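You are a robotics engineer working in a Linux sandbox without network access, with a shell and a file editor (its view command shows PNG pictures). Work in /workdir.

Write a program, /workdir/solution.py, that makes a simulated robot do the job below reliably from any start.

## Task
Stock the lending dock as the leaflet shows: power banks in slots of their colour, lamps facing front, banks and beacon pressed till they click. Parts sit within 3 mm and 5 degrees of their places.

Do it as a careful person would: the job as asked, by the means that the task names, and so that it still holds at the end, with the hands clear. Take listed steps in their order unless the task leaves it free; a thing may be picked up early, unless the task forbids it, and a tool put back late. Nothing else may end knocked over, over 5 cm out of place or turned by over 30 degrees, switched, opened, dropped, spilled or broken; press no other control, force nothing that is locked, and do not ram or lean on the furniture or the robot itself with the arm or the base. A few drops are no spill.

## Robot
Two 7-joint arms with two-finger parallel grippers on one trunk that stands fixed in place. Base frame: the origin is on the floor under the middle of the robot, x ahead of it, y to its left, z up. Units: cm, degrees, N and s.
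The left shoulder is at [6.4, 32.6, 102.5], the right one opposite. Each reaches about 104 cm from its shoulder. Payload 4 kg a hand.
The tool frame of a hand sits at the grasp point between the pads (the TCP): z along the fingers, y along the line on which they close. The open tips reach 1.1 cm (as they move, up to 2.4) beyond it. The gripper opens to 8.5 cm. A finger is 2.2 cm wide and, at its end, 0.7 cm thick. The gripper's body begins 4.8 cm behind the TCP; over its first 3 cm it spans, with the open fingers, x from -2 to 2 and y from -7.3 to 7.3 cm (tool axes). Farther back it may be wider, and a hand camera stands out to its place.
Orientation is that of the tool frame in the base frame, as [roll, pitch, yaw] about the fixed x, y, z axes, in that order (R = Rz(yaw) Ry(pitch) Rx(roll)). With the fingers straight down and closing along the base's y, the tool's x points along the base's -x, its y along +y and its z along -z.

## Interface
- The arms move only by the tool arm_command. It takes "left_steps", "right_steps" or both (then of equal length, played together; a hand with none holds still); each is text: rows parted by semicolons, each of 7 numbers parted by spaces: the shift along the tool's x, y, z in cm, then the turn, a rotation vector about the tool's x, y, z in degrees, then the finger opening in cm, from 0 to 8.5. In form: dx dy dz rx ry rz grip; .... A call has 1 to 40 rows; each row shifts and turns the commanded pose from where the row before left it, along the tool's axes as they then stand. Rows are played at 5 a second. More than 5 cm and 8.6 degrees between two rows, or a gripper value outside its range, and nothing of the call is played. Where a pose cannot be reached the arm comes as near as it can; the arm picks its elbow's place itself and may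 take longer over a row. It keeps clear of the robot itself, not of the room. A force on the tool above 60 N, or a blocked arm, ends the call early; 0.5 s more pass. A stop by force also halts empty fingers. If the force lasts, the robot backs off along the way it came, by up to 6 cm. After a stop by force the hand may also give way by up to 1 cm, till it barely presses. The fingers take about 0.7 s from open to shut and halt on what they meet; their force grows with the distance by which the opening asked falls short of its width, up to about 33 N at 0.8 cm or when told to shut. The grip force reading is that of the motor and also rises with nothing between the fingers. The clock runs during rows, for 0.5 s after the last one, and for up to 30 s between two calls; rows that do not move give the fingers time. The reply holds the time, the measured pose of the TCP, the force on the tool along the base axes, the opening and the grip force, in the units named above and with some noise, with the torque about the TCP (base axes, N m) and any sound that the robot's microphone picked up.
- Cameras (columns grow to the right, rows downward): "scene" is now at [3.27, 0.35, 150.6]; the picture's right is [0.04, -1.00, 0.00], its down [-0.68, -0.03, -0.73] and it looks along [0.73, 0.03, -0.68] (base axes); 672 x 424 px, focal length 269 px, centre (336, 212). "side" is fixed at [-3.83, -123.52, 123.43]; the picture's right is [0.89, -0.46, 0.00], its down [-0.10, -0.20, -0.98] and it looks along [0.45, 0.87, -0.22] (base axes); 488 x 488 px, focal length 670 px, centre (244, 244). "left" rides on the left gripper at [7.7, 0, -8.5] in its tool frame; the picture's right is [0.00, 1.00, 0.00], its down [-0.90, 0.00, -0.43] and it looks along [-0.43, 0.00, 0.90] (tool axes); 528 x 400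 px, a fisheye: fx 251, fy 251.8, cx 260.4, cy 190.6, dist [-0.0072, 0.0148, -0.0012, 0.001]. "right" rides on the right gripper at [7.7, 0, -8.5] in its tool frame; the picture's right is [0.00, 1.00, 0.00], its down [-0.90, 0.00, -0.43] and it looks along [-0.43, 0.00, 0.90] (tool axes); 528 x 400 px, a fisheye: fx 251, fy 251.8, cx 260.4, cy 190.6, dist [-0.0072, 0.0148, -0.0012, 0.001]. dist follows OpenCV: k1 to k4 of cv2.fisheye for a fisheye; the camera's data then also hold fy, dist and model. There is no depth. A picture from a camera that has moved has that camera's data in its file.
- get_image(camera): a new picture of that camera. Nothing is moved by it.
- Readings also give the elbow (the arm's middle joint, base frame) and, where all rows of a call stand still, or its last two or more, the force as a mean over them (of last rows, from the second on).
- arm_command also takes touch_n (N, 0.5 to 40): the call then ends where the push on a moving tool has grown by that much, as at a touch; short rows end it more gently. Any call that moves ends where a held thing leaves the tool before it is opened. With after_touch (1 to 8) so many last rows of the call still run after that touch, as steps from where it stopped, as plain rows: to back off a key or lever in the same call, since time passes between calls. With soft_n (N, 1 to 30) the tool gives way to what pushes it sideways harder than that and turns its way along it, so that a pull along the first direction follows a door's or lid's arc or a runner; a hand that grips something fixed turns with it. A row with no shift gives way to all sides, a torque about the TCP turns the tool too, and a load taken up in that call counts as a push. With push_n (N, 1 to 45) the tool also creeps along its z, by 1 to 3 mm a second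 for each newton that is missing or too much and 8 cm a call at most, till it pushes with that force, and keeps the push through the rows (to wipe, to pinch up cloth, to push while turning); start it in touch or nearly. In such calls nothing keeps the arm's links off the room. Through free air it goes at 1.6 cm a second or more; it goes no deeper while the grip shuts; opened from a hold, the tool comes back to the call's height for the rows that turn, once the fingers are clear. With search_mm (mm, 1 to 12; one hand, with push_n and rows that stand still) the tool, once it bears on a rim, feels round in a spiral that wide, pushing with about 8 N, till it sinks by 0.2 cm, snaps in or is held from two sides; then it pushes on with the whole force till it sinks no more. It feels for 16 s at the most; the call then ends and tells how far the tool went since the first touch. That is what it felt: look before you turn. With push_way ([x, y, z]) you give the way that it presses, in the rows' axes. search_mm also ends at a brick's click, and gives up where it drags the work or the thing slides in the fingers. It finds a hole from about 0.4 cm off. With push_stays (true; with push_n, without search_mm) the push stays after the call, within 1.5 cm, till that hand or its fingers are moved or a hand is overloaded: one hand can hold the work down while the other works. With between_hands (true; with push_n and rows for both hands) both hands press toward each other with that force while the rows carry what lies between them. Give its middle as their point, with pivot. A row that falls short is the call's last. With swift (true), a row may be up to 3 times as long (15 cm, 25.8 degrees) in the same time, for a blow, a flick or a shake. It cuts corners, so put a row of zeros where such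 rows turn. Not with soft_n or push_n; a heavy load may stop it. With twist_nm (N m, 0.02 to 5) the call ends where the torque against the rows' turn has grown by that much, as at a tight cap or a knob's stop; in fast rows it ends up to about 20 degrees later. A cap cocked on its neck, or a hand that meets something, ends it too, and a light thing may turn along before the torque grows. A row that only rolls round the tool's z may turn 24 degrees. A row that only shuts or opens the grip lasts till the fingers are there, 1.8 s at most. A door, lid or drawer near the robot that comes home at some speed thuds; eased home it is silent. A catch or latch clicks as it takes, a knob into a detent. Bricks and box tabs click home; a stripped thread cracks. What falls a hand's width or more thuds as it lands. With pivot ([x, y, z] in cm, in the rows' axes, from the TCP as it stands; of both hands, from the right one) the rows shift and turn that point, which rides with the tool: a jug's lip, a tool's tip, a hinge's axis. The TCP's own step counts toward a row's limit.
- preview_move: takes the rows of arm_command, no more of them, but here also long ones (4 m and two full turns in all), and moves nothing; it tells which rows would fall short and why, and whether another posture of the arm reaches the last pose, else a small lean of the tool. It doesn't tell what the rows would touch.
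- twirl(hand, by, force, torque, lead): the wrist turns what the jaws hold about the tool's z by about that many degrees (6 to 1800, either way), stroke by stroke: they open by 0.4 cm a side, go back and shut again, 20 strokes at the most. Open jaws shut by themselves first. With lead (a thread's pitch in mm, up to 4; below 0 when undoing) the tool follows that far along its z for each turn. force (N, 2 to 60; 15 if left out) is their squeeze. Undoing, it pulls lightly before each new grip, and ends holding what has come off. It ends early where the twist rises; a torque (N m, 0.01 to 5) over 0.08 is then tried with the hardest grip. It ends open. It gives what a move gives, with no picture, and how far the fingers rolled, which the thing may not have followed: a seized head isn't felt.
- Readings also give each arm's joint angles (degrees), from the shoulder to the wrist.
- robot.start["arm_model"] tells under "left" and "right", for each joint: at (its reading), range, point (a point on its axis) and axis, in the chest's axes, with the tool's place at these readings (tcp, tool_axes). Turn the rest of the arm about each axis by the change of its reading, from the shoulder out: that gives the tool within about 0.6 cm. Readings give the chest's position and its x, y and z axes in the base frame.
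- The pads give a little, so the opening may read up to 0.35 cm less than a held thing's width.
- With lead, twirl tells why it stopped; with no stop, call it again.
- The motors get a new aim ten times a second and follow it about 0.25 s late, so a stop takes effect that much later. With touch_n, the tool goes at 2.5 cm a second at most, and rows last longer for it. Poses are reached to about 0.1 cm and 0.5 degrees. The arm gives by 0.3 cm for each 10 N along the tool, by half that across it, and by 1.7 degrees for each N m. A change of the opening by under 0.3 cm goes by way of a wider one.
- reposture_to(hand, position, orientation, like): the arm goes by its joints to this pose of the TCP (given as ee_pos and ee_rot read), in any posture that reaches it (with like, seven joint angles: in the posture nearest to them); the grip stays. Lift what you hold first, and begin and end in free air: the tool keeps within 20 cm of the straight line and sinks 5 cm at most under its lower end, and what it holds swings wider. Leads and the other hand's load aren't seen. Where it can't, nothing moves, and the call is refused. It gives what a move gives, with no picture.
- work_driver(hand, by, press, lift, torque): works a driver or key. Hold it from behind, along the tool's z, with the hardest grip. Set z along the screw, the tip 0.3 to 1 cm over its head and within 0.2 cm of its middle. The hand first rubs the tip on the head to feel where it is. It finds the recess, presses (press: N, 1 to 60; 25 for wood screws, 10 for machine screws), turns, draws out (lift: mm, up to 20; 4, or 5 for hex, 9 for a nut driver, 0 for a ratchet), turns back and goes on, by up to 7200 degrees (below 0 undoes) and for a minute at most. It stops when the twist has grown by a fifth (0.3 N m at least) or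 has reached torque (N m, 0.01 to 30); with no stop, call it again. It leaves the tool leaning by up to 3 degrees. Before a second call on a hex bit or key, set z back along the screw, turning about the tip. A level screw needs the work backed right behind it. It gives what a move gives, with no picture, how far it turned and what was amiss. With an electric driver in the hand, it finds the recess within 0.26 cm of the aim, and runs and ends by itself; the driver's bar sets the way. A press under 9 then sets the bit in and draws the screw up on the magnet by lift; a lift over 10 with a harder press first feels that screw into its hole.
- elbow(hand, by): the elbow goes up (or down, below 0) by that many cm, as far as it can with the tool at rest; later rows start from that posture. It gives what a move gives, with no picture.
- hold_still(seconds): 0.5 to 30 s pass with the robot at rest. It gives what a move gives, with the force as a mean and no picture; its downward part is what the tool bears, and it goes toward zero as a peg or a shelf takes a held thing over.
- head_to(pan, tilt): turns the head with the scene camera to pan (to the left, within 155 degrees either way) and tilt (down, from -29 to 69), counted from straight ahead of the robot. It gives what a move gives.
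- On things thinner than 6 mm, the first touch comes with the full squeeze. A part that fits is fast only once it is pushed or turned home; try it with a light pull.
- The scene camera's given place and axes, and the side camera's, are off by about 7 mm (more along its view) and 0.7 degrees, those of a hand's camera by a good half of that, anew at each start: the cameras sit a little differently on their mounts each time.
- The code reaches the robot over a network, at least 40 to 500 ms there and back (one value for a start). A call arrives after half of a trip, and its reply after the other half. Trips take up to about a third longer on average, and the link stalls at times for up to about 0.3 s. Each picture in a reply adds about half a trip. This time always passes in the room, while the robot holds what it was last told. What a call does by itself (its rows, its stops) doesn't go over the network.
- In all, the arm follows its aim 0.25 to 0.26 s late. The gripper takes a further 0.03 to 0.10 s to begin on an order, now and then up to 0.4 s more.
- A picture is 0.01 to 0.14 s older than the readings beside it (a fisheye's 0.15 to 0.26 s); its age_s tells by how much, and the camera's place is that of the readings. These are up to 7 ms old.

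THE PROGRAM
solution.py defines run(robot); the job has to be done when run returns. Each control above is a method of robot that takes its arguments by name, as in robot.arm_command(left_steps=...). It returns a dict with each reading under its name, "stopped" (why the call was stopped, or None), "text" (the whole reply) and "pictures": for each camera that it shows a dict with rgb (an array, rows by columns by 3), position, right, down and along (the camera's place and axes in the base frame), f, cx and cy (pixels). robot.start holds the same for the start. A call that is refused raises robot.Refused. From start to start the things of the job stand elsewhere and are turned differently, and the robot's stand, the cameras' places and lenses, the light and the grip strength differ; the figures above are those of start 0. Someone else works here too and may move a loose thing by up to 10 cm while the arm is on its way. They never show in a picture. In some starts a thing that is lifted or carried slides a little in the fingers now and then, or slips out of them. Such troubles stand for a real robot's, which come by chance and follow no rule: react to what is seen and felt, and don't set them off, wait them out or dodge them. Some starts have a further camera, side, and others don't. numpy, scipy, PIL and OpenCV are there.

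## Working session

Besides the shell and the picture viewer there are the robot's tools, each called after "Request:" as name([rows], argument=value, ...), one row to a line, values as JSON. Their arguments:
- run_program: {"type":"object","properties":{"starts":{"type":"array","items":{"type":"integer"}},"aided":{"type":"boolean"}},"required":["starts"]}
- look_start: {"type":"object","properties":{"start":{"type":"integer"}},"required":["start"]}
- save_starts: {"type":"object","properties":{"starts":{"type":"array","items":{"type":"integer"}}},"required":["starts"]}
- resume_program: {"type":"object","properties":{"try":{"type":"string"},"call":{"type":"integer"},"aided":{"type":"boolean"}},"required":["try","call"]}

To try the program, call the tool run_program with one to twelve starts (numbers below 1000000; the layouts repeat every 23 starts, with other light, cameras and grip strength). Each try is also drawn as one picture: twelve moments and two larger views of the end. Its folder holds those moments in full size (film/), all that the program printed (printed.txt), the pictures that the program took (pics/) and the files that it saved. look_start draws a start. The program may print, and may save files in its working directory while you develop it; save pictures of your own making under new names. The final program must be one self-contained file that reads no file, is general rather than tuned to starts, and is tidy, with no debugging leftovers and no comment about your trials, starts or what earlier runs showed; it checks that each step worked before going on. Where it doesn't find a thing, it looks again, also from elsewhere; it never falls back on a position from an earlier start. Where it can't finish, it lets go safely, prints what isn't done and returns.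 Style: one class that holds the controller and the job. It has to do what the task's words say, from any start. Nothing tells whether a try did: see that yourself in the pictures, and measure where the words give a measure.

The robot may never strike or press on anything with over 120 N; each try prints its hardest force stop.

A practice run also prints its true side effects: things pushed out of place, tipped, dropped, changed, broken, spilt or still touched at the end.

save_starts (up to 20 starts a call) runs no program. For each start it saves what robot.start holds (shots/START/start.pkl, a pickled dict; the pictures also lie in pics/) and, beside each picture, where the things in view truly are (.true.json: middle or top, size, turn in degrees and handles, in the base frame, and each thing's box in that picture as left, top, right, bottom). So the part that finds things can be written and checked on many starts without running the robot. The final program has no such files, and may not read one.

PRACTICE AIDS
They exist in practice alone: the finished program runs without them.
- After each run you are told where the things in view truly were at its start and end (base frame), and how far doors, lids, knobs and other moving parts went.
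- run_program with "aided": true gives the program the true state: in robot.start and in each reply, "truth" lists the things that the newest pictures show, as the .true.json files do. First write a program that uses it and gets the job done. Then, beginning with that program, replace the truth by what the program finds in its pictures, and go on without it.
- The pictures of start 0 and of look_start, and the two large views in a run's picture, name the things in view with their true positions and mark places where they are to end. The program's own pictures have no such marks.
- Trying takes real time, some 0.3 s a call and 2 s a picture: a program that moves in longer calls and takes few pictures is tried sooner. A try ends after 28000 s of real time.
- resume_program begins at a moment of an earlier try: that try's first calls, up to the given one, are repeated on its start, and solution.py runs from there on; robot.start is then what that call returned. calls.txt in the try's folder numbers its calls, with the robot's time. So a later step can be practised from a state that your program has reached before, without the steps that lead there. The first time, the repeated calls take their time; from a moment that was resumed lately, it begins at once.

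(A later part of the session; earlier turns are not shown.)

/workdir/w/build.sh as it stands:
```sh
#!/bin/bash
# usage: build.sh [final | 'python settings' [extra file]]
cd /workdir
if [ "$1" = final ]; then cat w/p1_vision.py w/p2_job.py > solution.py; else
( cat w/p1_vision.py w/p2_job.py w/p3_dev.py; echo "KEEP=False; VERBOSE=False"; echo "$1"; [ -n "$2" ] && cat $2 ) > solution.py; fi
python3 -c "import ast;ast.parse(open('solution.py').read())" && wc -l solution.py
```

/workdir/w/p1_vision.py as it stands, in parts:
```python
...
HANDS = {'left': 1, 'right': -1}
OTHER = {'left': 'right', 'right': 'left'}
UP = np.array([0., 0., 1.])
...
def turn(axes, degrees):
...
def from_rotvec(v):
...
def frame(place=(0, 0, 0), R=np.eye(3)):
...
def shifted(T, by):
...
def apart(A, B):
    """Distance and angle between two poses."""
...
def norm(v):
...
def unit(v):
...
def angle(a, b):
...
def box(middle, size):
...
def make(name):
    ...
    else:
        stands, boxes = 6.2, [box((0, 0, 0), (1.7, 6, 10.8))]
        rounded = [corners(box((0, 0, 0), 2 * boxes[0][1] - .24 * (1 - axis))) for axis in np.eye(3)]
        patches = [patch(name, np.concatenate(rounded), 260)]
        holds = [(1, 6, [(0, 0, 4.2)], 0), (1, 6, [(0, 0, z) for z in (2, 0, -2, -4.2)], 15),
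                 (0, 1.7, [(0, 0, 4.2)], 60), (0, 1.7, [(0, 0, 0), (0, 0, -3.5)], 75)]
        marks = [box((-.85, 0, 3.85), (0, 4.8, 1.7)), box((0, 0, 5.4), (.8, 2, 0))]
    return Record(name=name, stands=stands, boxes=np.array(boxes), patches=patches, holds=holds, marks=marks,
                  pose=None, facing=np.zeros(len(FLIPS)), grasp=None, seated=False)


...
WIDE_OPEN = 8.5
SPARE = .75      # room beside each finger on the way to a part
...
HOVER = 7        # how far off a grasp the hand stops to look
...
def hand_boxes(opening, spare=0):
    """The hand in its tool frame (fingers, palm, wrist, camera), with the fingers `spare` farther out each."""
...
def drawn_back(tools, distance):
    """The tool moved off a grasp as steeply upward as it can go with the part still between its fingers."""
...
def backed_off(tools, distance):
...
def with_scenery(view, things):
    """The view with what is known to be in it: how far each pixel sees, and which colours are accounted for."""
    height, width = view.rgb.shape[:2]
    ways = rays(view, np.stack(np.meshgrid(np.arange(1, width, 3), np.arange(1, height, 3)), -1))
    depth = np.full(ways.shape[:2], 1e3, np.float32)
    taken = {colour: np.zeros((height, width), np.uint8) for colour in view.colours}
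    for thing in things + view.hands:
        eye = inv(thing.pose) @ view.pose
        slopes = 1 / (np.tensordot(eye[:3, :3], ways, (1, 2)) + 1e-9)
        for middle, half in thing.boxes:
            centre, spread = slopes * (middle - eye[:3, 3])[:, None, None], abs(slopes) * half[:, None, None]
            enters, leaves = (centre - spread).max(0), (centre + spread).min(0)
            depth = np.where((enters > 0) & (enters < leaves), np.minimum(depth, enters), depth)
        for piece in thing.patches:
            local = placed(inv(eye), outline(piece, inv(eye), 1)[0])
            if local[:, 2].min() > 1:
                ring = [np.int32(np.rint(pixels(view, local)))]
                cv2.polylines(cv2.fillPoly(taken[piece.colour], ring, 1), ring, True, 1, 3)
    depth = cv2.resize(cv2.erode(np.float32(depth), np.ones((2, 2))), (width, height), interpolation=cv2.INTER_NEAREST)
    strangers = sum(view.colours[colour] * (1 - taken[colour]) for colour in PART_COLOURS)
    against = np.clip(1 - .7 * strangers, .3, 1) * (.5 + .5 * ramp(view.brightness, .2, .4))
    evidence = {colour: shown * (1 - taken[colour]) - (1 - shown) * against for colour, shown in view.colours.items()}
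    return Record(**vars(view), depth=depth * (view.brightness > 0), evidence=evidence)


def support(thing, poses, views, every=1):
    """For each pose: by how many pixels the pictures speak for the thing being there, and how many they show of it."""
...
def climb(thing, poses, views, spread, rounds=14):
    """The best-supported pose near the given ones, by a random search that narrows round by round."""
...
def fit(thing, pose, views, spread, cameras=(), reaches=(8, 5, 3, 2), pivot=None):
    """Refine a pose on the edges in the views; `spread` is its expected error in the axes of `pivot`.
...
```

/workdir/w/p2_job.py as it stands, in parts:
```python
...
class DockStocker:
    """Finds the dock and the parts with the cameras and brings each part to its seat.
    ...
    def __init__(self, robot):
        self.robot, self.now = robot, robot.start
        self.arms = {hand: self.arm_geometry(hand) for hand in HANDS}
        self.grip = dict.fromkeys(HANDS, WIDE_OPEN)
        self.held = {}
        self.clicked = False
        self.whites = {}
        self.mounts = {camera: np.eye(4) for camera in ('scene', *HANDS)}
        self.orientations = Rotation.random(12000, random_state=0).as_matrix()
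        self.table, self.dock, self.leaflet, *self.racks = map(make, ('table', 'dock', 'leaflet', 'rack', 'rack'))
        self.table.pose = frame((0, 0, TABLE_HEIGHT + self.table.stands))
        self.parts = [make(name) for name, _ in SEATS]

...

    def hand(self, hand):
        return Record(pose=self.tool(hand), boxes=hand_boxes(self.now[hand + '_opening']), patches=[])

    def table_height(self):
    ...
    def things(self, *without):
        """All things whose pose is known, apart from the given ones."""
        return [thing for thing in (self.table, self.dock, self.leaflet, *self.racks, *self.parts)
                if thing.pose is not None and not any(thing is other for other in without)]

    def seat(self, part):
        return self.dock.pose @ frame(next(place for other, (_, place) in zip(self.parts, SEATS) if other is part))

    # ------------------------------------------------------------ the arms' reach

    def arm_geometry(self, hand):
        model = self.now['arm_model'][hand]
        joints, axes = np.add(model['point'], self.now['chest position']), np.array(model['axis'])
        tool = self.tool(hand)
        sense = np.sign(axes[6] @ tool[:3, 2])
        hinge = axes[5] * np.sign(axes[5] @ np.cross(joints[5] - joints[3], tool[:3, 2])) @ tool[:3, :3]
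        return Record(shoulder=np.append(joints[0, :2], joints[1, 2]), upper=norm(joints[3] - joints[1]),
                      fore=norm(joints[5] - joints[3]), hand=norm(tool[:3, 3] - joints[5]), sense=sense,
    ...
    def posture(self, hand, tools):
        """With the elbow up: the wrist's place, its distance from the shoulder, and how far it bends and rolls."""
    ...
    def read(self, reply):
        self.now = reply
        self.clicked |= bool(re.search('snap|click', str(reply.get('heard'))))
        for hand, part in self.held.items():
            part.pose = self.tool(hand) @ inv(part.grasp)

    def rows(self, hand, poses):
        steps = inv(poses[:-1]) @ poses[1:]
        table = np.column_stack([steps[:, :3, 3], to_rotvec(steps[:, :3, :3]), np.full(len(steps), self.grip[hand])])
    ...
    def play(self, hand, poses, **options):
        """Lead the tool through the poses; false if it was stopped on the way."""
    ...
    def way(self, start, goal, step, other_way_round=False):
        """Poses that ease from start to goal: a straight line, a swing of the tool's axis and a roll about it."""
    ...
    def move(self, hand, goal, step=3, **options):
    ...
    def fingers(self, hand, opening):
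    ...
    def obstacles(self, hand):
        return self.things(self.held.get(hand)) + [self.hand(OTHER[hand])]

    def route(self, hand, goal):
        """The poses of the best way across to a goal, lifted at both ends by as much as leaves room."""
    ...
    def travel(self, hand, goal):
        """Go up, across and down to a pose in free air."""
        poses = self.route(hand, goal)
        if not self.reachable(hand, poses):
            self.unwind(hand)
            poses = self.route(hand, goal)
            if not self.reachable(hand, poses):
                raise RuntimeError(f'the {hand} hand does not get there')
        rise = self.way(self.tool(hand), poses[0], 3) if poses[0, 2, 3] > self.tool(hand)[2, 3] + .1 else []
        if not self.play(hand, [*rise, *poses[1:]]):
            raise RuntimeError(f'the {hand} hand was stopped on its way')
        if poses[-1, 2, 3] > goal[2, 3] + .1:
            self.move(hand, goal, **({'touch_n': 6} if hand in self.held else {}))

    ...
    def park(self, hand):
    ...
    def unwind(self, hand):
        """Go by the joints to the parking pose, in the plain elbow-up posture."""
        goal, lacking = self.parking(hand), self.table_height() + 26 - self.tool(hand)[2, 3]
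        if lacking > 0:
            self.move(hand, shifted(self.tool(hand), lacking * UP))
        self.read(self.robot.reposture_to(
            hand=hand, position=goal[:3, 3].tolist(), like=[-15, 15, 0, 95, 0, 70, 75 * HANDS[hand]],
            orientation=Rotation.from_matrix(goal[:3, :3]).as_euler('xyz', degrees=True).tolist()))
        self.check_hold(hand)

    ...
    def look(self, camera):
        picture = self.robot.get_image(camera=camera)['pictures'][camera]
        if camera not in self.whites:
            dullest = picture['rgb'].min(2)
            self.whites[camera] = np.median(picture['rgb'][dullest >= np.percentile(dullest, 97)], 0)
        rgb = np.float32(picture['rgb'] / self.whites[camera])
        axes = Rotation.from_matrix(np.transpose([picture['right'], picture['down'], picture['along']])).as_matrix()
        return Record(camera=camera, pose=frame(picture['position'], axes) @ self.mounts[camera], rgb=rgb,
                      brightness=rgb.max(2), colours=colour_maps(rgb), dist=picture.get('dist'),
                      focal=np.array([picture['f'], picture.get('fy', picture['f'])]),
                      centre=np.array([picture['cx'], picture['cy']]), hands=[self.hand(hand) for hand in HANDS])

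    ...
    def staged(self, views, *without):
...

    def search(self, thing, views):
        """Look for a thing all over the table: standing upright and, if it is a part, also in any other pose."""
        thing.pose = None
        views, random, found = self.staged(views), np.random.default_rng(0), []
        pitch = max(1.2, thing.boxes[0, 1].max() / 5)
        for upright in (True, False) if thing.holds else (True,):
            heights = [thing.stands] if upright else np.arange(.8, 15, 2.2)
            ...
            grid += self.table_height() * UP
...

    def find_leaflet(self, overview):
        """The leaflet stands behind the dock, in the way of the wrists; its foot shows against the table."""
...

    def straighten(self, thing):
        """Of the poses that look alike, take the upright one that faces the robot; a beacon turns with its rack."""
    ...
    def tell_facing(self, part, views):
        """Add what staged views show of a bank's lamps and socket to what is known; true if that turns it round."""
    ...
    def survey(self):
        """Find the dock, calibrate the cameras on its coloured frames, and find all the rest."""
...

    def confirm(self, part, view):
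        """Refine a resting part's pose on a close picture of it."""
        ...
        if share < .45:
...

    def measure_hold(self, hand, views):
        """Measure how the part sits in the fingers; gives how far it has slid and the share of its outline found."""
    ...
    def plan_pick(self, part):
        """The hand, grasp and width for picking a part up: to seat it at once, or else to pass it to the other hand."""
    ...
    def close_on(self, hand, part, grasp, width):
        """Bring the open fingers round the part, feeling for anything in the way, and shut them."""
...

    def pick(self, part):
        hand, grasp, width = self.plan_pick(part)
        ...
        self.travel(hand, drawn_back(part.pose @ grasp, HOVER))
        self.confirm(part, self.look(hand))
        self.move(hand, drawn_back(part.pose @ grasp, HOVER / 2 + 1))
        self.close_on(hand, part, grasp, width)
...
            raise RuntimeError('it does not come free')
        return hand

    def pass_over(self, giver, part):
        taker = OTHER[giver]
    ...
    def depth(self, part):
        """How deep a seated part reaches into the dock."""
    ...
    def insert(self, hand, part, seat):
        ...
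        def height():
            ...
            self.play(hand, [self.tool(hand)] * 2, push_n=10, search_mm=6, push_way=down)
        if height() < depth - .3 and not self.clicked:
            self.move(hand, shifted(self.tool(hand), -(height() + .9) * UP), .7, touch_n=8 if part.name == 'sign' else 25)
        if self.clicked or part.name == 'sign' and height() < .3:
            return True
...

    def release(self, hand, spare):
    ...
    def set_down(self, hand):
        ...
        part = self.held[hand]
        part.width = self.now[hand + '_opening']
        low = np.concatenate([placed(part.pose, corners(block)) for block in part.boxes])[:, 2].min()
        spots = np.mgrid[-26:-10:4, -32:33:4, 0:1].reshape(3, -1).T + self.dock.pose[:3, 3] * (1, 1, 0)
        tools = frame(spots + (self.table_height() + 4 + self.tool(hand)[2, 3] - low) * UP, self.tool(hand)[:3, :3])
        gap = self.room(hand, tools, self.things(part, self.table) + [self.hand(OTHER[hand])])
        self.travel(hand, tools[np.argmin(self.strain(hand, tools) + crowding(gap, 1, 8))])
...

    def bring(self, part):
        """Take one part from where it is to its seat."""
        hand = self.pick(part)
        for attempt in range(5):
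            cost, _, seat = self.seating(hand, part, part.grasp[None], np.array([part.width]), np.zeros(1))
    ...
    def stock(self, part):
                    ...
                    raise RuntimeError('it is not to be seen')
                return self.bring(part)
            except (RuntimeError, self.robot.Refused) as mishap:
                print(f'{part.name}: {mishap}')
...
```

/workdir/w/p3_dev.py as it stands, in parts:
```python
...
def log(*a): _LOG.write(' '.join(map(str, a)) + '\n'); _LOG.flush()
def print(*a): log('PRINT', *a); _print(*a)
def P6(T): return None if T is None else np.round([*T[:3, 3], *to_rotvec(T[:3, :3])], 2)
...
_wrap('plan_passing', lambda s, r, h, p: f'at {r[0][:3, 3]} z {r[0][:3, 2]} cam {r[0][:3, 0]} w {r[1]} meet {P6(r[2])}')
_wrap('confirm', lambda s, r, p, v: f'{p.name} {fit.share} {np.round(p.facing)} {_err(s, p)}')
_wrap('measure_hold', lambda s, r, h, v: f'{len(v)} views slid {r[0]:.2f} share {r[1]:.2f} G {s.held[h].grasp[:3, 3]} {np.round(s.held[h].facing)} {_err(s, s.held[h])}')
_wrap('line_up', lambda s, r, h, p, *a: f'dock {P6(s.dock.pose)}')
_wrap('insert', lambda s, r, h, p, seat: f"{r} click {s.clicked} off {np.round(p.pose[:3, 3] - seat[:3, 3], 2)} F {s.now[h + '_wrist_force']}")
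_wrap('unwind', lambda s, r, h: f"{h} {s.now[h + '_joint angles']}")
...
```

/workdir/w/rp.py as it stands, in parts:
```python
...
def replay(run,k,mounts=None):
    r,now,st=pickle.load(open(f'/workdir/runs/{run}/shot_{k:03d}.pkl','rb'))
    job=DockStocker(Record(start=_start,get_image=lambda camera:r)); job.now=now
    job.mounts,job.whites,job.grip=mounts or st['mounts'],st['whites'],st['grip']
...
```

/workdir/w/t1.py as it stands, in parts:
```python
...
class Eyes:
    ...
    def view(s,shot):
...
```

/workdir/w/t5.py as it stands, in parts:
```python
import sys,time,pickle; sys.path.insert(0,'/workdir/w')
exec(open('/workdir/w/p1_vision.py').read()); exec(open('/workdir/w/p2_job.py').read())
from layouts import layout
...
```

View /workdir/w/a.png

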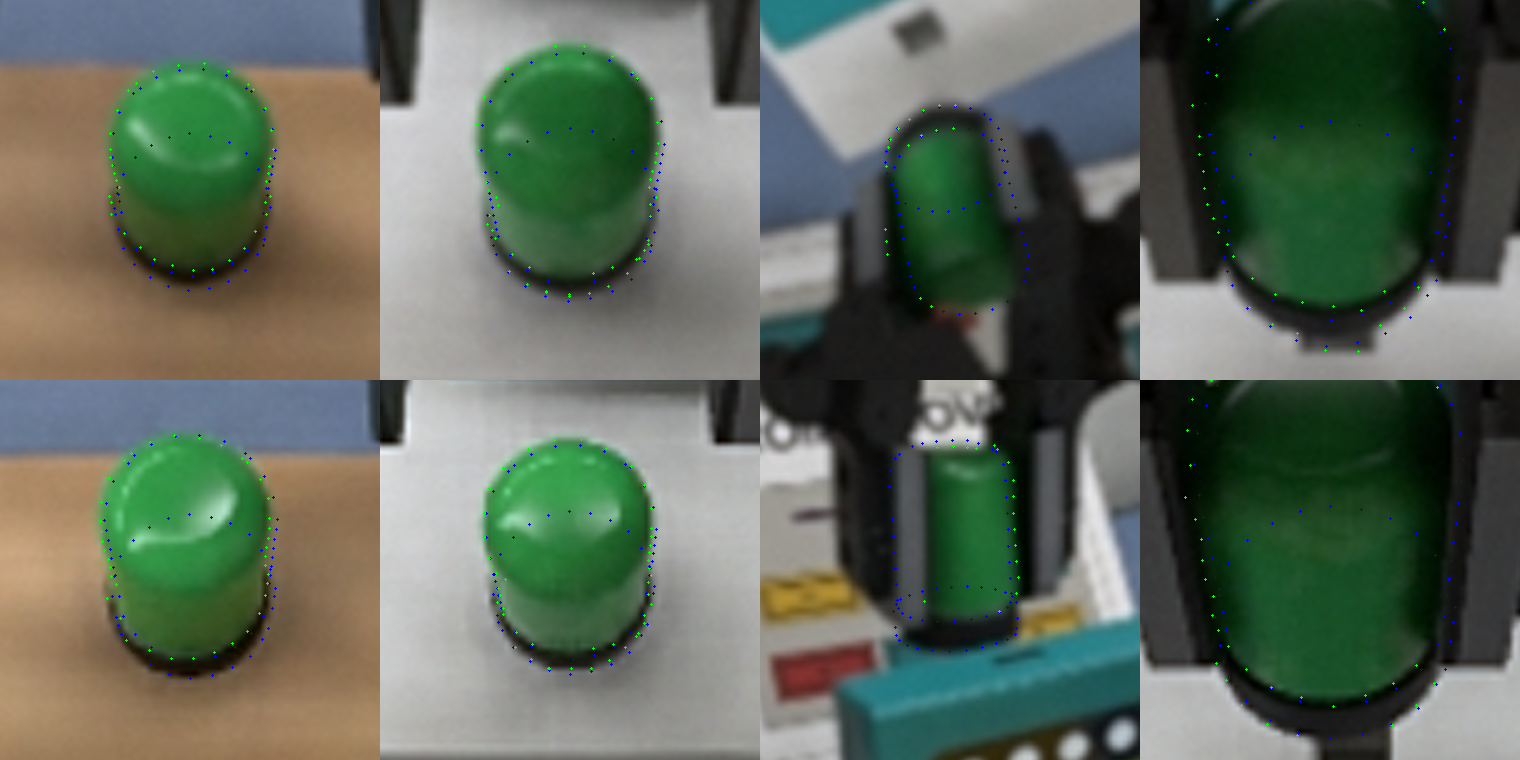

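```bash
cd /workdir/w && python3 - <<'E'
import pickle
for k in (57,58,62,63):
    r,now,st=pickle.load(open(f'/workdir/runs/011_start6/shot_{k:03d}.pkl','rb')); print(k,now['left_joint angles'],now['left_ee_pos'],now['left_elbow'],now['right_joint angles'])
s=open('p2_job.py').read()
s=s.replace("        self.clicked = False\n        self.whites","        self.whites")
s=s.replace('''    def hand(self, hand):
        return Record(pose=self.tool(hand), boxes=hand_boxes(self.now[hand + '_opening']), patches=[])
''','''    def limb(self, hand):
        """A hand and its forearm as things."""
        tool = self.tool(hand)
        wrist = backed_off(tool, self.arms[hand].hand)[:3, 3]
        up = self.now[hand + '_elbow'] - wrist
        forearm = frame(wrist + up / 2, from_rotvec(unit(np.cross(UP, up)) * angle(UP, up)))
        return [Record(pose=tool, boxes=hand_boxes(self.now[hand + '_opening']), patches=[]),
                Record(pose=forearm, boxes=[box((0, 0, 0), (9, 9, norm(up) + 9))], patches=[])]
''')
s=s.replace('''    # ------------------------------------------------------------ the arms' reach
''','''    def is_home(self, part):
        """Whether a part is in its seat and, unless it is the sign, latched there."""
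        distance = apart(part.pose, self.seat(part))[0]
        return distance < .5 and part.pose[2, 2] > .99 and (part.latched or part.name == 'sign')

    # ------------------------------------------------------------ the arms' reach
''')
s=s.replace('''        self.clicked |= bool(re.search('snap|click', str(reply.get('heard'))))
        for hand, part in self.held.items():
            part.pose = self.tool(hand) @ inv(part.grasp)
''','''        for hand, part in self.held.items():
            part.pose = self.tool(hand) @ inv(part.grasp)
            if re.search('snap|click', str(reply.get('heard'))) and apart(part.pose, self.seat(part))[0] < 3:
                part.latched = True
''')
s=s.replace("self.things(self.held.get(hand)) + [self.hand(OTHER[hand])]","self.things(self.held.get(hand)) + self.limb(OTHER[hand])")
s=s.replace("hands=[self.hand(hand) for hand in HANDS])","limbs=self.limb('left') + self.limb('right'))")
s=s.replace("self.things(part, self.table) + [self.hand(OTHER[hand])])","self.things(part, self.table) + self.limb(OTHER[hand]))")
s=s.replace('''        """Go by the joints to the parking pose, in the plain elbow-up posture."""''','''        """Go by the joints to the parking pose, in the plain elbow-up posture, if the arm finds a way."""''')
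s=s.replace('''        self.read(self.robot.reposture_to(
            hand=hand, position=goal[:3, 3].tolist(), like=[-15, 15, 0, 95, 0, 70, 75 * HANDS[hand]],
            orientation=Rotation.from_matrix(goal[:3, :3]).as_euler('xyz', degrees=True).tolist()))
''','''        with contextlib.suppress(self.robot.Refused):
            self.read(self.robot.reposture_to(
                hand=hand, position=goal[:3, 3].tolist(), like=[-15, 15, 0, 95, 0, 70, 75 * HANDS[hand]],
                orientation=Rotation.from_matrix(goal[:3, :3]).as_euler('xyz', degrees=True).tolist()))
''')
a=s.index("    def search(self"); b=s.index("    def find_leaflet")
s=s[:a]+'''    def guesses(self, thing, views):
        """Likely poses of a thing: standing anywhere on the table; for a part also its seat, and any pose at all."""
        random = np.random.default_rng(0)
        pitch = max(1.2, thing.boxes[0, 1].max() / 5)

        def places(heights, R, copies):
            grid = np.stack(np.meshgrid(np.arange(20, 110, pitch), np.arange(-70, 70, pitch), heights), -1)
            grid = grid.reshape(-1, 3) + self.table_height() * UP
            return np.repeat(grid[np.argsort(-support(thing, frame(grid, R), views, 13)[0])[:80]], copies, 0)

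        standing = frame(places(thing.stands, np.eye(3), 8), turn('z', random.normal(0, 35, (640, 1))))
        yield climb(thing, standing, views, np.array([1.2, 1.2, 0, 0, 0, 10]))
        if thing.holds:
            yield self.seat(thing)
            turns, spread = self.orientations[:1920].copy(), np.array([1, 1, 1, 12, 12, 12])
            turns[::2] = turn('z', random.uniform(0, 360, (960, 1))) @ turn('y', 90)
            pose = climb(thing, frame(places(np.arange(.8, 15, 2.2), turn('y', 90), 24), turns), views, spread)
            yield climb(thing, pose @ frame(R=Rotation.create_group('O').as_matrix()), views, spread, 18)

    def search(self, thing, views):
        """Give a thing the pose that the views bear out best, or none."""
        thing.pose = None
        views, found = self.staged(views), []
        for pose in self.guesses(thing, views):
            share = 1
            if thing.holds:
                pose, _, share = fit(thing, pose, views, (.5, .5, .1, .1, .1, 5) if not found else (.5, .5, .5, 6, 6, 6))
            (votes,), (shown,) = support(thing, pose[None], views)
            found.append((votes * (.5 + share) * (1 if found else 1.1) * (votes > .25 * max(shown, 20)), pose))
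            if votes > .5 * shown and share > .8:
                break
        score, pose = max(found, key=lambda candidate: candidate[0])
        if score > 0:
            thing.pose = pose
            self.straighten(thing)
            thing.facing[:] = 0
            self.tell_facing(thing, views)

'''+s[b:]
a=s.index("    def confirm(self"); b=s.index("    def measure_hold")
s=s[:a]+'''    def confirm(self, part, views):
        """Refine a resting part's pose on staged close pictures; false if they don't show it there."""
        spread = (.5, .5, .1, .3, .3, 3) if part.pose[2, 2] > .995 else (.15, .15, .15, 1, 1, 1)
        pose, _, share = fit(part, part.pose, views, spread)
        if share > .5:
            part.pose = pose
        return share > .5

'''+s[b:]
a=s.index("    def pick(self"); b=s.index("    def pass_over")
s=s[:a]+'''    def pick(self, part, just_found):
        """Take a close look at the part from over the grasp, grasp it and lift it clear; gives the hand."""
        for _ in range(3):
            hand, grasp, width = self.plan_pick(part)
            self.park(OTHER[hand])
            self.grip[hand] = min(WIDE_OPEN, width + 2 * SPARE)
            self.travel(hand, drawn_back(part.pose @ grasp, HOVER))
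            views = self.staged([self.look(hand)], part)
            if not self.confirm(part, views) and not just_found:
                raise RuntimeError('it is not where it was')
            if not self.tell_facing(part, views):
                break
        else:
            raise RuntimeError('its front is not to be told from its back')
        self.move(hand, drawn_back(part.pose @ grasp, HOVER / 2 + 1))
        self.close_on(hand, part, grasp, width)
        part.latched = False
        if not self.move(hand, shifted(self.tool(hand), 4 * UP), 1.5, touch_n=20):
            raise RuntimeError('it does not come free')
        return hand

'''+s[b:]
s=s.replace("        self.clicked = False\n","")
s=s.replace('''        if height() < depth - .3 and not self.clicked:''','''        if height() < depth - .3 and not part.latched:''')
s=s.replace('''        if self.clicked or part.name == 'sign' and height() < .3:
            return True
        self.move(hand, shifted(self.tool(hand), .3 * UP))
        return not self.move(hand, shifted(self.tool(hand), (depth + 1.5 - height()) * UP), 1, touch_n=12) and height() < .3
''','''        if part.latched or part.name == 'sign' and height() < .3:
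            return True
        self.move(hand, shifted(self.tool(hand), .3 * UP))
        comes_out = self.move(hand, shifted(self.tool(hand), (depth + 1.5 - height()) * UP), 1, touch_n=12)
        part.latched = not comes_out and height() < .3
        return part.latched
''')
s=s.replace('''        part.width = self.now[hand + '_opening']
''','''        part.width = self.now[hand + '_opening']
        self.park(OTHER[hand])
''')
s=s.replace('''    def bring(self, part):
        """Take one part from where it is to its seat."""
        hand = self.pick(part)
''','''    def bring(self, part, just_found):
        """Take one part from where it is to its seat, and see that it stays there."""
        hand = self.pick(part, just_found)
''')
s=s.replace('''        self.confirm(part, self.look(hand))
        if apart(part.pose, seat)[0] > .6:
            raise RuntimeError('it did not stay in its seat')
        part.pose, part.seated = seat, True
''','''        if not (self.confirm(part, self.staged([self.look(hand)], part)) and self.is_home(part)):
            raise RuntimeError('it is not to be seen in its seat')
''')
s=s.replace('''                return self.bring(part)
''','''                if not self.is_home(part):
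                    self.bring(part, attempt > 0)
                part.pose, part.seated = self.seat(part), True
                return
''')
s=s.replace('''                self.unwind(hand)
            self.survey()''','''                self.unwind(hand)
                self.park(hand)
            self.survey()''')
open('p2_job.py','w').write(s)
s=open('p1_vision.py').read()
s=s.replace("things + view.hands","things + view.limbs").replace("grasp=None, seated=False)","grasp=None, latched=False, seated=False)")
open('p1_vision.py','w').write(s)
s=open('p3_dev.py').read()
s=s.replace("click {s.clicked}","click {p.latched}").replace("f'{p.name} {fit.share} {np.round(p.facing)}","f'{p.name} {r} {fit.share} {np.round(p.facing)}")
open('p3_dev.py','w').write(s)
s=open('rp.py').read().replace("Record(start=_start,get_image","Record(start=_start,Refused=KeyError,get_image"); open('rp.py','w').write(s)
E
cat > t6.py <<'E'
from rp import *
job,_=replay('011_start6',61); views=[replay('011_start6',k)[1] for k in (58,59,60,61)]
p=job.parts[7]; p.pose=None; vs=job.staged(views)
for g in job.guesses(p,vs):
    pose,_,sh=fit(p,g,vs,(.5,.5,.5,6,6,6)); print(P6(g),P6(pose),sh,support(p,pose[None],vs))
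E
python3 t6.py; grep -n "clicked" p2_job.py
```

```text
57 [16.7, 75.9, 42.8, 28.6, 73.4, -89.1, 97.8] [76.53, -5.23, 94.78] [45.3, 22.06, 112.36] [27.7, 25.6, -0.2, 125.1, -23.4, -31.2, -76.0]
58 [42.4, 45.3, 108.7, 97.9, 137.4, -97.4, -23.3] [42.11, 42.08, 104.3] [29.41, 13.36, 131.54] [-15.8, 9.7, -1.8, 96.9, 0.3, 73.6, -76.1]
62 [42.4, 45.3, 108.6, 97.9, 137.4, -97.3, -23.4] [42.13, 42.08, 104.29] [29.26, 13.62, 131.78] [-12.0, 77.9, -57.1, 28.5, -6.4, 78.1, 87.9]
63 [14.8, 35.6, -1.9, 66.5, -32.6, 65.7, -88.8] [61.78, 0.65, 104.55] [29.84, 27.28, 136.8] [-2.1, 34.9, -13.7, 84.4, -28.6, 49.3, -83.7]
[76.7  -7.66 80.4   0.    0.   -1.19] [76.59 -7.99 81.55 -2.36 -5.82  0.34] 0.4928571428571429 (array([6312.97]), array([8702.54]))
[76.53 -7.88 84.24 -0.   -0.   -0.04] [76.49 -7.98 84.13  0.24  0.24  0.2 ] 0.9296482412060302 (array([12390.31]), array([15711.97]))
[  76.46   -7.97   84.06   -0.66   -2.93 -179.74] [  76.49   -7.98   84.13   -0.38    0.36 -179.8 ] 0.9296482412060302 (array([12814.12]), array([15662.33]))
```

```bash
cd /workdir && cat > w/x_drop.py <<'E'

_line_up = DockStocker.line_up
def line_up(self, hand, part, seat, thorough):
    k = [p is part for p in self.parts].index(True)
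    if k in DROP and not getattr(part, 'dropped', False):
        part.dropped = True
        rnd = np.random.default_rng(int(abs(self.robot.start['left_ee_pos'][0]) * 100) + k + SEED)
        poses = self.route(hand, shifted(seat, (self.depth(part) + 2.2) * UP) @ part.grasp)
        f = rnd.uniform(*FRACTION)
        self.play(hand, [*self.way(self.tool(hand), poses[0], 3), *poses[1:max(1, int(f * len(poses)))]])
        log('DROPPING', part.name, round(f, 2), P6(part.pose))
        held, self.held = self.held, {}
        self.fingers(hand, part.width + .8); self.play(hand, [self.tool(hand)] * 3); self.held = held
        self.fingers(hand, 0)
    return _line_up(self, hand, part, seat, thorough)
DockStocker.line_up = line_up
E
cat > w/lg.sh <<'E'
#!/bin/bash
# condensed log
cut -c1-${2:-170} /workdir/runs/$1/log.txt | grep -v "heard: snap\|line_up\|changed by as much" | awk '/^   pic/{printf "[%s]",$2; next}{print}'
E
chmod +x w/lg.sh; w/build.sh "KEEP=True; VERBOSE=False"
```

```text
1208 solution.py
```

Request:
run_program(starts=[0,6,18,2], aided=true)

```text
start 0: the program ran to its end; ended at 440 s after 235 calls; force stops 0; side effects: none; picture: runs/012_start0/film.png
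truly, at the start (base frame, cm): dock sign middle [72.3, 32.5, 80.3], turned -97.0 degrees; red power bank middle [72.2, -20.8, 80.2], turned -83.0 degrees; teal power bank middle [66.5, 33.2, 80.2], turned -97.0 degrees; yellow power bank middle [55.1, 34.6, 80.2], turned 83.0 degrees; yellow power bank middle [77.8, -20.1, 80.2], turned -83.0 degrees; red power bank middle [60.8, 33.9, 80.2], turned -97.0 degrees; teal power bank middle [66.5, -21.5, 80.2], turned 97.0 degrees; ready beacon middle [60.6, -22.2, 78.5], turned -83.0 degrees; returns rack middle [63.6, 33.6, 75.6], turned -97.0 degrees
truly, at the end (base frame, cm): dock sign middle [71.5, 7.0, 84.2], turned -90.0 degrees; red power bank middle [65.7, 5.0, 80.8], turned -90.0 degrees; teal power bank middle [60.3, 5.0, 80.8], turned -91.0 degrees; yellow power bank middle [65.7, 13.0, 80.8], turned -90.0 degrees; yellow power bank middle [60.3, -3.0, 80.8], turned -90.0 degrees; red power bank middle [60.3, 13.0, 80.8], turned -90.0 degrees; teal power bank middle [65.7, -3.0, 80.8], turned -90.0 degrees; ready beacon middle [71.3, -4.5, 82.3], turned -91.0 degrees; returns rack middle [63.6, 33.6, 75.6], turned -97.0 degrees; returns rack middle [69.3, -21.1, 75.6], turned -83.0 degrees
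The dock is stocked.

start 6: the program ran to its end; ended at 440 s after 229 calls; force stops 0; side effects: none; picture: runs/012_start6/film.png
truly, at the start (base frame, cm): dock sign middle [67.9, 21.1, 80.3], turned -64.0 degrees; red power bank middle [63.6, -34.1, 80.2], turned -68.0 degrees; teal power bank middle [62.6, 18.5, 80.2], turned -64.0 degrees; yellow power bank middle [52.4, 13.5, 80.2], turned 116.0 degrees; yellow power bank middle [68.8, -32.0, 80.2], turned -68.0 degrees; red power bank middle [57.5, 16.0, 80.2], turned -64.0 degrees; teal power bank middle [58.3, -36.2, 80.2], turned 112.0 degrees; ready beacon middle [52.8, -38.4, 78.5], turned -68.0 degrees; returns rack middle [60.0, 17.2, 75.6], turned -64.0 degrees; returns rack middle [60.9, -35.2, 75.6], turned -68.0 degrees; lending dock middle [70.5, -10.0, 77.5], turned -90.0 degrees
truly, at the end (base frame, cm): dock sign middle [76.5, -8.0, 84.2], turned -90.0 degrees; red power bank middle [70.7, -10.0, 80.8], turned -89.0 degrees; teal power bank middle [65.3, -10.0, 80.8], turned -90.0 degrees; yellow power bank middle [70.7, -2.0, 80.8], turned -90.0 degrees; yellow power bank middle [65.3, -18.0, 80.8], turned -90.0 degrees; red power bank middle [65.3, -2.0, 80.8], turned -90.0 degrees; teal power bank middle [70.7, -18.0, 80.8], turned -89.0 degrees; ready beacon middle [76.3, -19.5, 82.3], turned -91.0 degrees; returns rack middle [60.9, -35.2, 75.6], turned -68.0 degrees; returns rack middle [60.0, 17.2, 75.6], turned -64.0 degrees
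The dock is stocked.

start 18: the program ran to its end; ended at 549 s after 259 calls; force stops 0; side effects: none; picture: runs/012_start18/film.png
truly, at the start (base frame, cm): dock sign middle [74.9, 35.2, 80.3], turned -76.0 degrees; red power bank middle [66.2, -10.6, 80.2], turned -94.0 degrees; teal power bank middle [69.2, 33.8, 80.2], turned -76.0 degrees; yellow power bank middle [58.1, 31.0, 80.2], turned 104.0 degrees; yellow power bank middle [71.8, -11.0, 80.2], turned -94.0 degrees; red power bank middle [63.7, 32.4, 80.2], turned -76.0 degrees; teal power bank middle [60.6, -10.2, 80.2], turned 86.0 degrees; ready beacon middle [54.6, -9.7, 78.5], turned -94.0 degrees; returns rack middle [66.4, 33.1, 75.6], turned -76.0 degrees; returns rack middle [63.4, -10.4, 75.6], turned -94.0 degrees; lending dock middle [70.5, 10.0, 77.5], turned -90.0 degrees
truly, at the end (base frame, cm): dock sign middle [76.5, 12.0, 84.2], turned -90.0 degrees; red power bank middle [70.7, 10.0, 80.8], turned -90.0 degrees; teal power bank middle [65.3, 10.0, 80.8], turned -90.0 degrees; yellow power bank middle [70.7, 18.0, 80.8], turned -90.0 degrees; yellow power bank middle [65.3, 2.0, 80.8], turned -90.0 degrees; red power bank middle [65.3, 18.0, 80.8], turned -90.0 degrees; teal power bank middle [70.7, 2.0, 80.8], turned -90.0 degrees; ready beacon middle [76.3, 0.5, 82.3], turned -90.0 degrees; returns rack middle [66.4, 33.1, 75.6], turned -76.0 degrees
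The dock is stocked.

start 2: the program ran to its end; ended at 567 s after 266 calls; force stops 0; side effects: none; picture: runs/012_start2/film.png
truly, at the start (base frame, cm): dock sign middle [77.1, 35.6, 80.3], turned -66.0 degrees; red power bank middle [65.2, -20.3, 80.2], turned -86.0 degrees; teal power bank middle [71.7, 33.2, 80.2], turned -66.0 degrees; yellow power bank middle [61.3, 28.6, 80.2], turned 114.0 degrees; yellow power bank middle [70.8, -19.9, 80.2], turned -86.0 degrees; red power bank middle [66.5, 30.9, 80.2], turned -66.0 degrees; teal power bank middle [59.5, -20.6, 80.2], turned 94.0 degrees; ready beacon middle [53.5, -21.0, 78.5], turned -86.0 degrees; returns rack middle [62.3, -20.4, 75.6], turned -86.0 degrees; lending dock middle [70.5, 5.0, 77.5], turned -90.0 degrees
truly, at the end (base frame, cm): dock sign middle [76.5, 6.9, 84.2], turned -90.0 degrees; red power bank middle [70.7, 5.0, 80.8], turned -90.0 degrees; teal power bank middle [65.3, 5.0, 80.8], turned -90.0 degrees; yellow power bank middle [70.7, 13.0, 80.8], turned -90.0 degrees; yellow power bank middle [65.3, -3.0, 80.8], turned -91.0 degrees; red power bank middle [65.3, 13.0, 80.8], turned -90.0 degrees; teal power bank middle [70.7, -3.0, 80.8], turned -90.0 degrees; ready beacon middle [76.3, -4.5, 82.3], turned -91.0 degrees; returns rack middle [69.1, 32.1, 75.6], turned -66.0 degrees; returns rack middle [62.3, -20.4, 75.6], turned -86.0 degrees
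The dock is stocked.
```

```bash
cd /workdir; cat > w/brief.py <<'E'
# only the unusual lines of logs
import sys,re,glob,numpy as np
for run in sys.argv[1:]:
  for d in sorted(glob.glob(f'/workdir/runs/{run}*')):
    print('==',d.split('/')[-1]); pic=0
    for l in open(d+'/log.txt'):
        l=l.rstrip(); m=re.match(r'\s+pic (\d+)',l)
        if m: pic=m[1]; continue
        e=re.search(r'err \[([^\]]*)\]',l); err=np.abs(np.array(e[1].split(),float)).max() if e else 0
        odd=err>.22 or re.search('PRINT|END|REFUSED|PREVIEW|DROPP|Trace|Error|plan_passing|first touch|blocked|thud|False',l) and 'True click False' not in l
        if 'insert' in l and 'True click False' in l: odd=abs(float(re.search(r'off \[([^\]]*)\]',l)[1].split()[2]))>.25
        m=re.search(r'slid ([\d.]+) share ([\d.]+)',l)
        if m and (float(m[1])>.3 or float(m[2])<.65): odd=True
        m=re.search(r'confirm\S* \w+ True ([\d.]+)',l)
        if m and float(m[1])<.6: odd=True
        m=re.search(r'search\(([\d.]+)s',l)
        if m and float(m[1])>7: odd=True
        if 'unwind' in l and float(l.split()[0])>30: odd=True
        if l.startswith('   !') and not re.search('heard: snap|changed by as much',l): odd=True
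        if odd: print(f'[{pic}]',re.sub(r'\s+',' ',l)[:190])
E
python3 w/brief.py 012_
```

```text
== 012_start0
[22]  ! 131 266.9 right ['the right tool went since the first touch: [-0.09, -0.01, -0.08]', 'heard: snap', 'stopped in row 2 (right hand): it sank and bears again, or is held from two sides; the
[38]  416.7 measure_hold(1.0s) 2 views slid 0.09 share 0.62 G [0.06 0.4 1.1 ] [0. 0. 0. 0.] err [-0.09 0.04 -0.01] yaw 0.3 tilt 0.4/0
[39]  426.7 confirm(0.0s) sign True 0.55 [0. 0. 0. 0.] err [-0.04 0.04 -0.06] yaw -0.3 tilt 0.0/0
[39] PRINT The dock is stocked.
[39] END 439.7 cpu 77.703414517
== 012_start18
[11]  97.8 search(5.2s) sign [74.98 35.15 80.04 -0.01 0. 13.5 ] [0. 0. 0. 0.] err [ 0.08 -0.05 -0.26] yaw -0.5 tilt 0.0/0 [0.61/0.88]
[11]  97.8 search(5.0s) beacon [54.62 -9.71 78.26 0. 0. -4.3 ] [0. 0. 0. 0.] err [ 0.02 -0.01 -0.24] yaw -0.3 tilt 0.0/0 [0.77/0.96]
[11]  97.8 search(5.1s) yellow [ 71.89 -11.09 79.97 0. -0.01 -4.58] [24. 4. 0. 0.] err [ 0.09 -0.09 -0.23] yaw -0.6 tilt 0.0/0 [0.65/0.85]
[12]  132.1 confirm(0.0s) teal True 0.66 [ 5. -2. 0. 0.] err [-0.11 0. -0.29] yaw -1.2 tilt 0.0/0
[13]  153.7 measure_hold(0.1s) 1 views slid 0.04 share 0.94 G [0.03 0.01 4.07] [28. 0. -4. 0.] err [ 0.07 -0.05 -0.23] yaw -0.3 tilt 0.3/0
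[14]  170.8 confirm(0.0s) teal True 0.71 [28. 0. -4. 0.] err [ 0. -0.06 -0.23] yaw 0.3 tilt 0.0/0
[15]  189.1 confirm(0.0s) red True 0.95 [20. 1. 0. 0.] err [ 0.27 0.02 -0.26] yaw -0.5 tilt 0.0/0
[18]  225.2 confirm(0.0s) yellow True 0.96 [8. 1. 0. 0.] err [ 0.09 0.03 -0.24] yaw -0.0 tilt 0.0/0
[19]  ! 114 258.4 left ['the left tool went since the first touch: [-0.05, -0.04, -5.37]', 'heard: snap', 'stopped in row 2 (left hand): it sank and bears again, or is held from two sides; the co
[21]  279.3 confirm(0.0s) yellow True 0.93 [24. 4. 0. 0.] err [ 0.05 -0.11 -0.28] yaw -0.4 tilt 0.0/0
[22]  297.1 measure_hold(0.1s) 1 views slid 0.12 share 0.94 G [0.12 0.03 3.97] [52. 11. -4. 0.] err [-0.01 -0.08 -0.24] yaw 0.1 tilt 0.4/0
[24]  333.7 confirm(0.0s) teal True 0.74 [24. 2. 0. 0.] err [ 0. -0.09 -0.28] yaw -0.2 tilt 0.0/0
[26]  366.2 confirm(0.0s) teal True 0.81 [24. -6. 0. -2.] err [ 0.02 -0.01 -0.23] yaw -0.4 tilt 0.0/0
[27]  369.9 confirm(0.0s) red True 0.96 [19. 2. 0. 0.] err [ 0.01 -0.03 -0.23] yaw -0.1 tilt 0.0/0
[28]  386.6 measure_hold(0.1s) 1 views slid 0.05 share 0.92 G [-0.02 0.03 4.06] [21. -6. 0. -1.] err [-0.01 -0.04 -0.25] yaw 0.2 tilt 0.4/1
[30]  407.9 confirm(0.0s) beacon True 1.0 [0. 0. 0. 0.] err [ 0.17 0. -0.23] yaw -0.1 tilt 0.0/0
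[33]  439.1 measure_hold(0.7s) 2 views slid 0.50 share 0.63 G [-0.09 -0.04 1.76] [0. 0. 0. 0.] err [-0.16 0.05 0.21] yaw 0.1 tilt 0.9/1
[33]  ! 216 465.4 left ['the left tool went since the first touch: [-0.52, -0.04, -1.28]', 'stopped in row 2 (left hand): it sank and bears again, or is held from two sides; the comm'] [75.94, 0.
[35]  492.7 confirm(0.1s) sign True 0.91 [0. 0. 0. 0.] err [ 0.1 0. -0.26] yaw 0.1 tilt 0.1/0
[39]  543.3 unwind(0.0s) left [-32.5, 11.0, -22.1, 96.7, 4.2, 73.2, 99.5]
[39] PRINT The dock is stocked.
[39] END 548.4 cpu 78.185950653
== 012_start2
[11]  107.1 search(5.3s) sign [77.2 35.62 80. -0.01 0.01 23.26] [0. 0. 0. 0.] err [ 0.1 0.02 -0.3 ] yaw -0.7 tilt 0.0/0 [0.59/0.89]
[11]  107.1 search(5.0s) beacon [ 53.61 -21.03 78.23 -0. 0. 3.81] [0. 0. 0. 0.] err [ 0.11 -0.03 -0.27] yaw -0.2 tilt 0.0/0 [0.85/0.94]
[11]  107.1 search(5.0s) teal [71.82 33.21 79.97 0. -0.01 23.15] [23. 3. 0. 0.] err [ 0.12 0.01 -0.23] yaw -0.8 tilt 0.0/0 [0.82/0.96]
[11]  107.1 search(5.0s) yellow [ 61.37 28.61 79.96 0.01 -0.01 -156.52] [ 7. -2. 0. 0.] err [ 0.07 0.01 -0.24] yaw -0.5 tilt 0.0/0 [0.95/0.95]
[11]  107.1 search(4.8s) yellow [ 70.89 -19.99 79.95 0. -0. 3.86] [17. 3. 0. 0.] err [ 0.09 -0.09 -0.25] yaw -0.1 tilt 0.0/0 [0.75/0.91]
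[11]  107.1 search(4.6s) red [ 65.29 -20.31 79.94 0. 0.01 3.41] [11. 1. 0. 0.] err [ 0.09 -0.01 -0.26] yaw -0.6 tilt 0.0/0 [0.83/0.91]
[11]  107.1 search(4.6s) teal [ 59.62 -20.67 79.92 0. -0.01 -176.29] [ 7. -0. 0. 0.] err [ 0.12 -0.07 -0.28] yaw -0.3 tilt 0.0/0 [0.61/0.9]
[12]  141.5 confirm(0.0s) teal True 0.67 [ 7. -0. 0. 0.] err [-0.11 -0.07 -0.33] yaw -0.2 tilt 0.0/0
[13]  163.9 measure_hold(0.2s) 1 views slid 1.12 share 0.86 G [0.07 0.01 5.1 ] [32. 3. -3. 0.] err [ 0.1 -0.03 -0.29] yaw 0.1 tilt 4.1/4
[15]  181.0 measure_hold(0.2s) 2 views slid 0.04 share 0.86 G [0.07 0.04 5.13] [55. 4. -7. 0.] err [ 0.09 -0.02 -0.26] yaw 0.2 tilt 4.1/4
[16]  198.1 confirm(0.0s) teal True 0.66 [55. 4. -7. 0.] err [ 0.03 -0.06 -0.23] yaw -0.3 tilt 0.0/0
[17]  220.6 confirm(0.0s) red True 0.71 [11. 1. 0. 0.] err [ 0.09 0.03 -0.29] yaw -0.3 tilt 0.0/0
[18]  238.7 measure_hold(0.1s) 1 views slid 0.04 share 0.89 G [-0.08 0.03 4.51] [20. 6. 0. -1.] err [ 0.14 -0.03 -0.25] yaw -0.1 tilt 0.2/0
[19]  255.3 confirm(0.0s) red True 0.83 [20. 6. 0. -1.] err [ 0.12 -0.02 -0.24] yaw -0.3 tilt 0.1/0
[20]  264.8 confirm(0.0s) yellow True 0.96 [ 7. -2. 0. 0.] err [ 0.06 0.07 -0.29] yaw -0.2 tilt 0.0/0
[21]  285.2 measure_hold(0.1s) 1 views slid 0.12 share 0.98 G [-0.07 0.06 4.04] [16. -2. 0. -1.] err [-0.02 -0.04 -0.26] yaw 0.3 tilt 0.2/0
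[22]  304.4 confirm(0.0s) yellow True 0.91 [16. -2. 0. -1.] err [ 0.05 -0.03 -0.28] yaw 0.0 tilt 0.0/0
[23]  315.0 confirm(0.0s) yellow True 0.76 [17. 3. 0. 0.] err [ 0.02 -0.05 -0.29] yaw -0.3 tilt 0.1/0
[24]  334.2 measure_hold(0.1s) 1 views slid 0.03 share 0.96 G [-0. -0. 4.04] [23. 1. 0. -1.] err [-0.02 0. -0.31] yaw 0.2 tilt 0.2/0
[25]  348.2 confirm(0.0s) yellow True 0.79 [23. 1. 0. -1.] err [ 0.07 -0.05 -0.28] yaw 0.3 tilt 0.0/0
[26]  359.3 confirm(0.0s) teal True 0.64 [23. 3. 0. 0.] err [ 0.02 -0.01 -0.3 ] yaw -0.4 tilt 0.0/0
[27]  378.7 measure_hold(0.5s) 1 views slid 0.20 share 0.73 G [ 0.06 -0.01 4.21] [24. -5. 0. -2.] err [ 0.01 -0.03 -0.27] yaw 0.1 tilt 0.2/0
[28]  392.6 confirm(0.0s) teal True 0.55 [24. -5. 0. -2.] err [ 0.06 -0.02 -0.24] yaw 0.4 tilt 0.0/0
[29]  396.8 confirm(0.0s) red True 0.93 [25. 3. 0. 0.] err [ 0.02 -0.05 -0.28] yaw -0.2 tilt 0.0/0
[30]  414.4 measure_hold(0.1s) 1 views slid 0.10 share 0.91 G [0.04 0.04 3.93] [27. -4. 0. -2.] err [ 0.04 -0.06 -0.36] yaw 0.1 tilt 0.4/0
[31]  429.1 confirm(0.0s) red True 0.78 [27. -4. 0. -2.] err [ 0.04 -0.03 -0.26] yaw -0.3 tilt 0.0/0
[32]  448.7 confirm(0.0s) beacon True 1.0 [0. 0. 0. 0.] err [ 0.1 -0.04 -0.28] yaw 0.0 tilt 0.0/0
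[35]  482.9 measure_hold(1.1s) 2 views slid 0.07 share 0.72 G [-0.31 0.06 2.24] [0. 0. 0. 0.] err [ 0.16 -0.03 -0.27] yaw 0.7 tilt 0.1/0
[36]  499.0 confirm(0.0s) beacon True 1.0 [0. 0. 0. 0.] err [ 0.1 -0.09 -0.24] yaw 1.0 tilt 0.0/0
[36]  515.0 unwind(0.0s) right [-15.7, 9.8, -1.7, 97.3, 0.3, 73.0, -76.0]
[37]  519.5 confirm(0.0s) sign True 0.98 [0. 0. 0. 0.] err [ 0.19 -0.21 -0.26] yaw -0.2 tilt 0.0/0
[40]  543.0 measure_hold(0.2s) 2 views slid 0.39 share 0.83 G [-0.11 -0.03 3.61] [0. 0. 0. 0.] err [ 0.1 0.05 -0.18] yaw -0.3 tilt 0.3/0
[41] PRINT The dock is stocked.
[41] END 566.6 cpu 77.710898804
== 012_start6
[34]  384.7 unwind(0.0s) right [-15.9, 9.7, -2.3, 96.8, 0.7, 73.7, -76.5]
[35]  388.4 confirm(0.1s) sign True 1.0 [0. 0. 0. 0.] err [-0.01 0.24 -0.05] yaw 1.0 tilt 0.2/0
[39]  418.2 confirm(0.0s) sign True 0.99 [0. 0. 0. 0.] err [0.07 0.33 0.03] yaw -0.0 tilt 0.2/0
[39]  436.5 unwind(0.0s) left [-31.1, 10.5, -20.1, 96.5, 3.7, 73.4, 100.1]
[39] PRINT The dock is stocked.
[39] END 440.2 cpu 76.796151717
```

```bash
cd /workdir && w/build.sh "KEEP=True; VERBOSE=False; DROP=range(8); SEED=0; FRACTION=(.1,.75)" w/x_drop.py
```

```text
1224 solution.py
```

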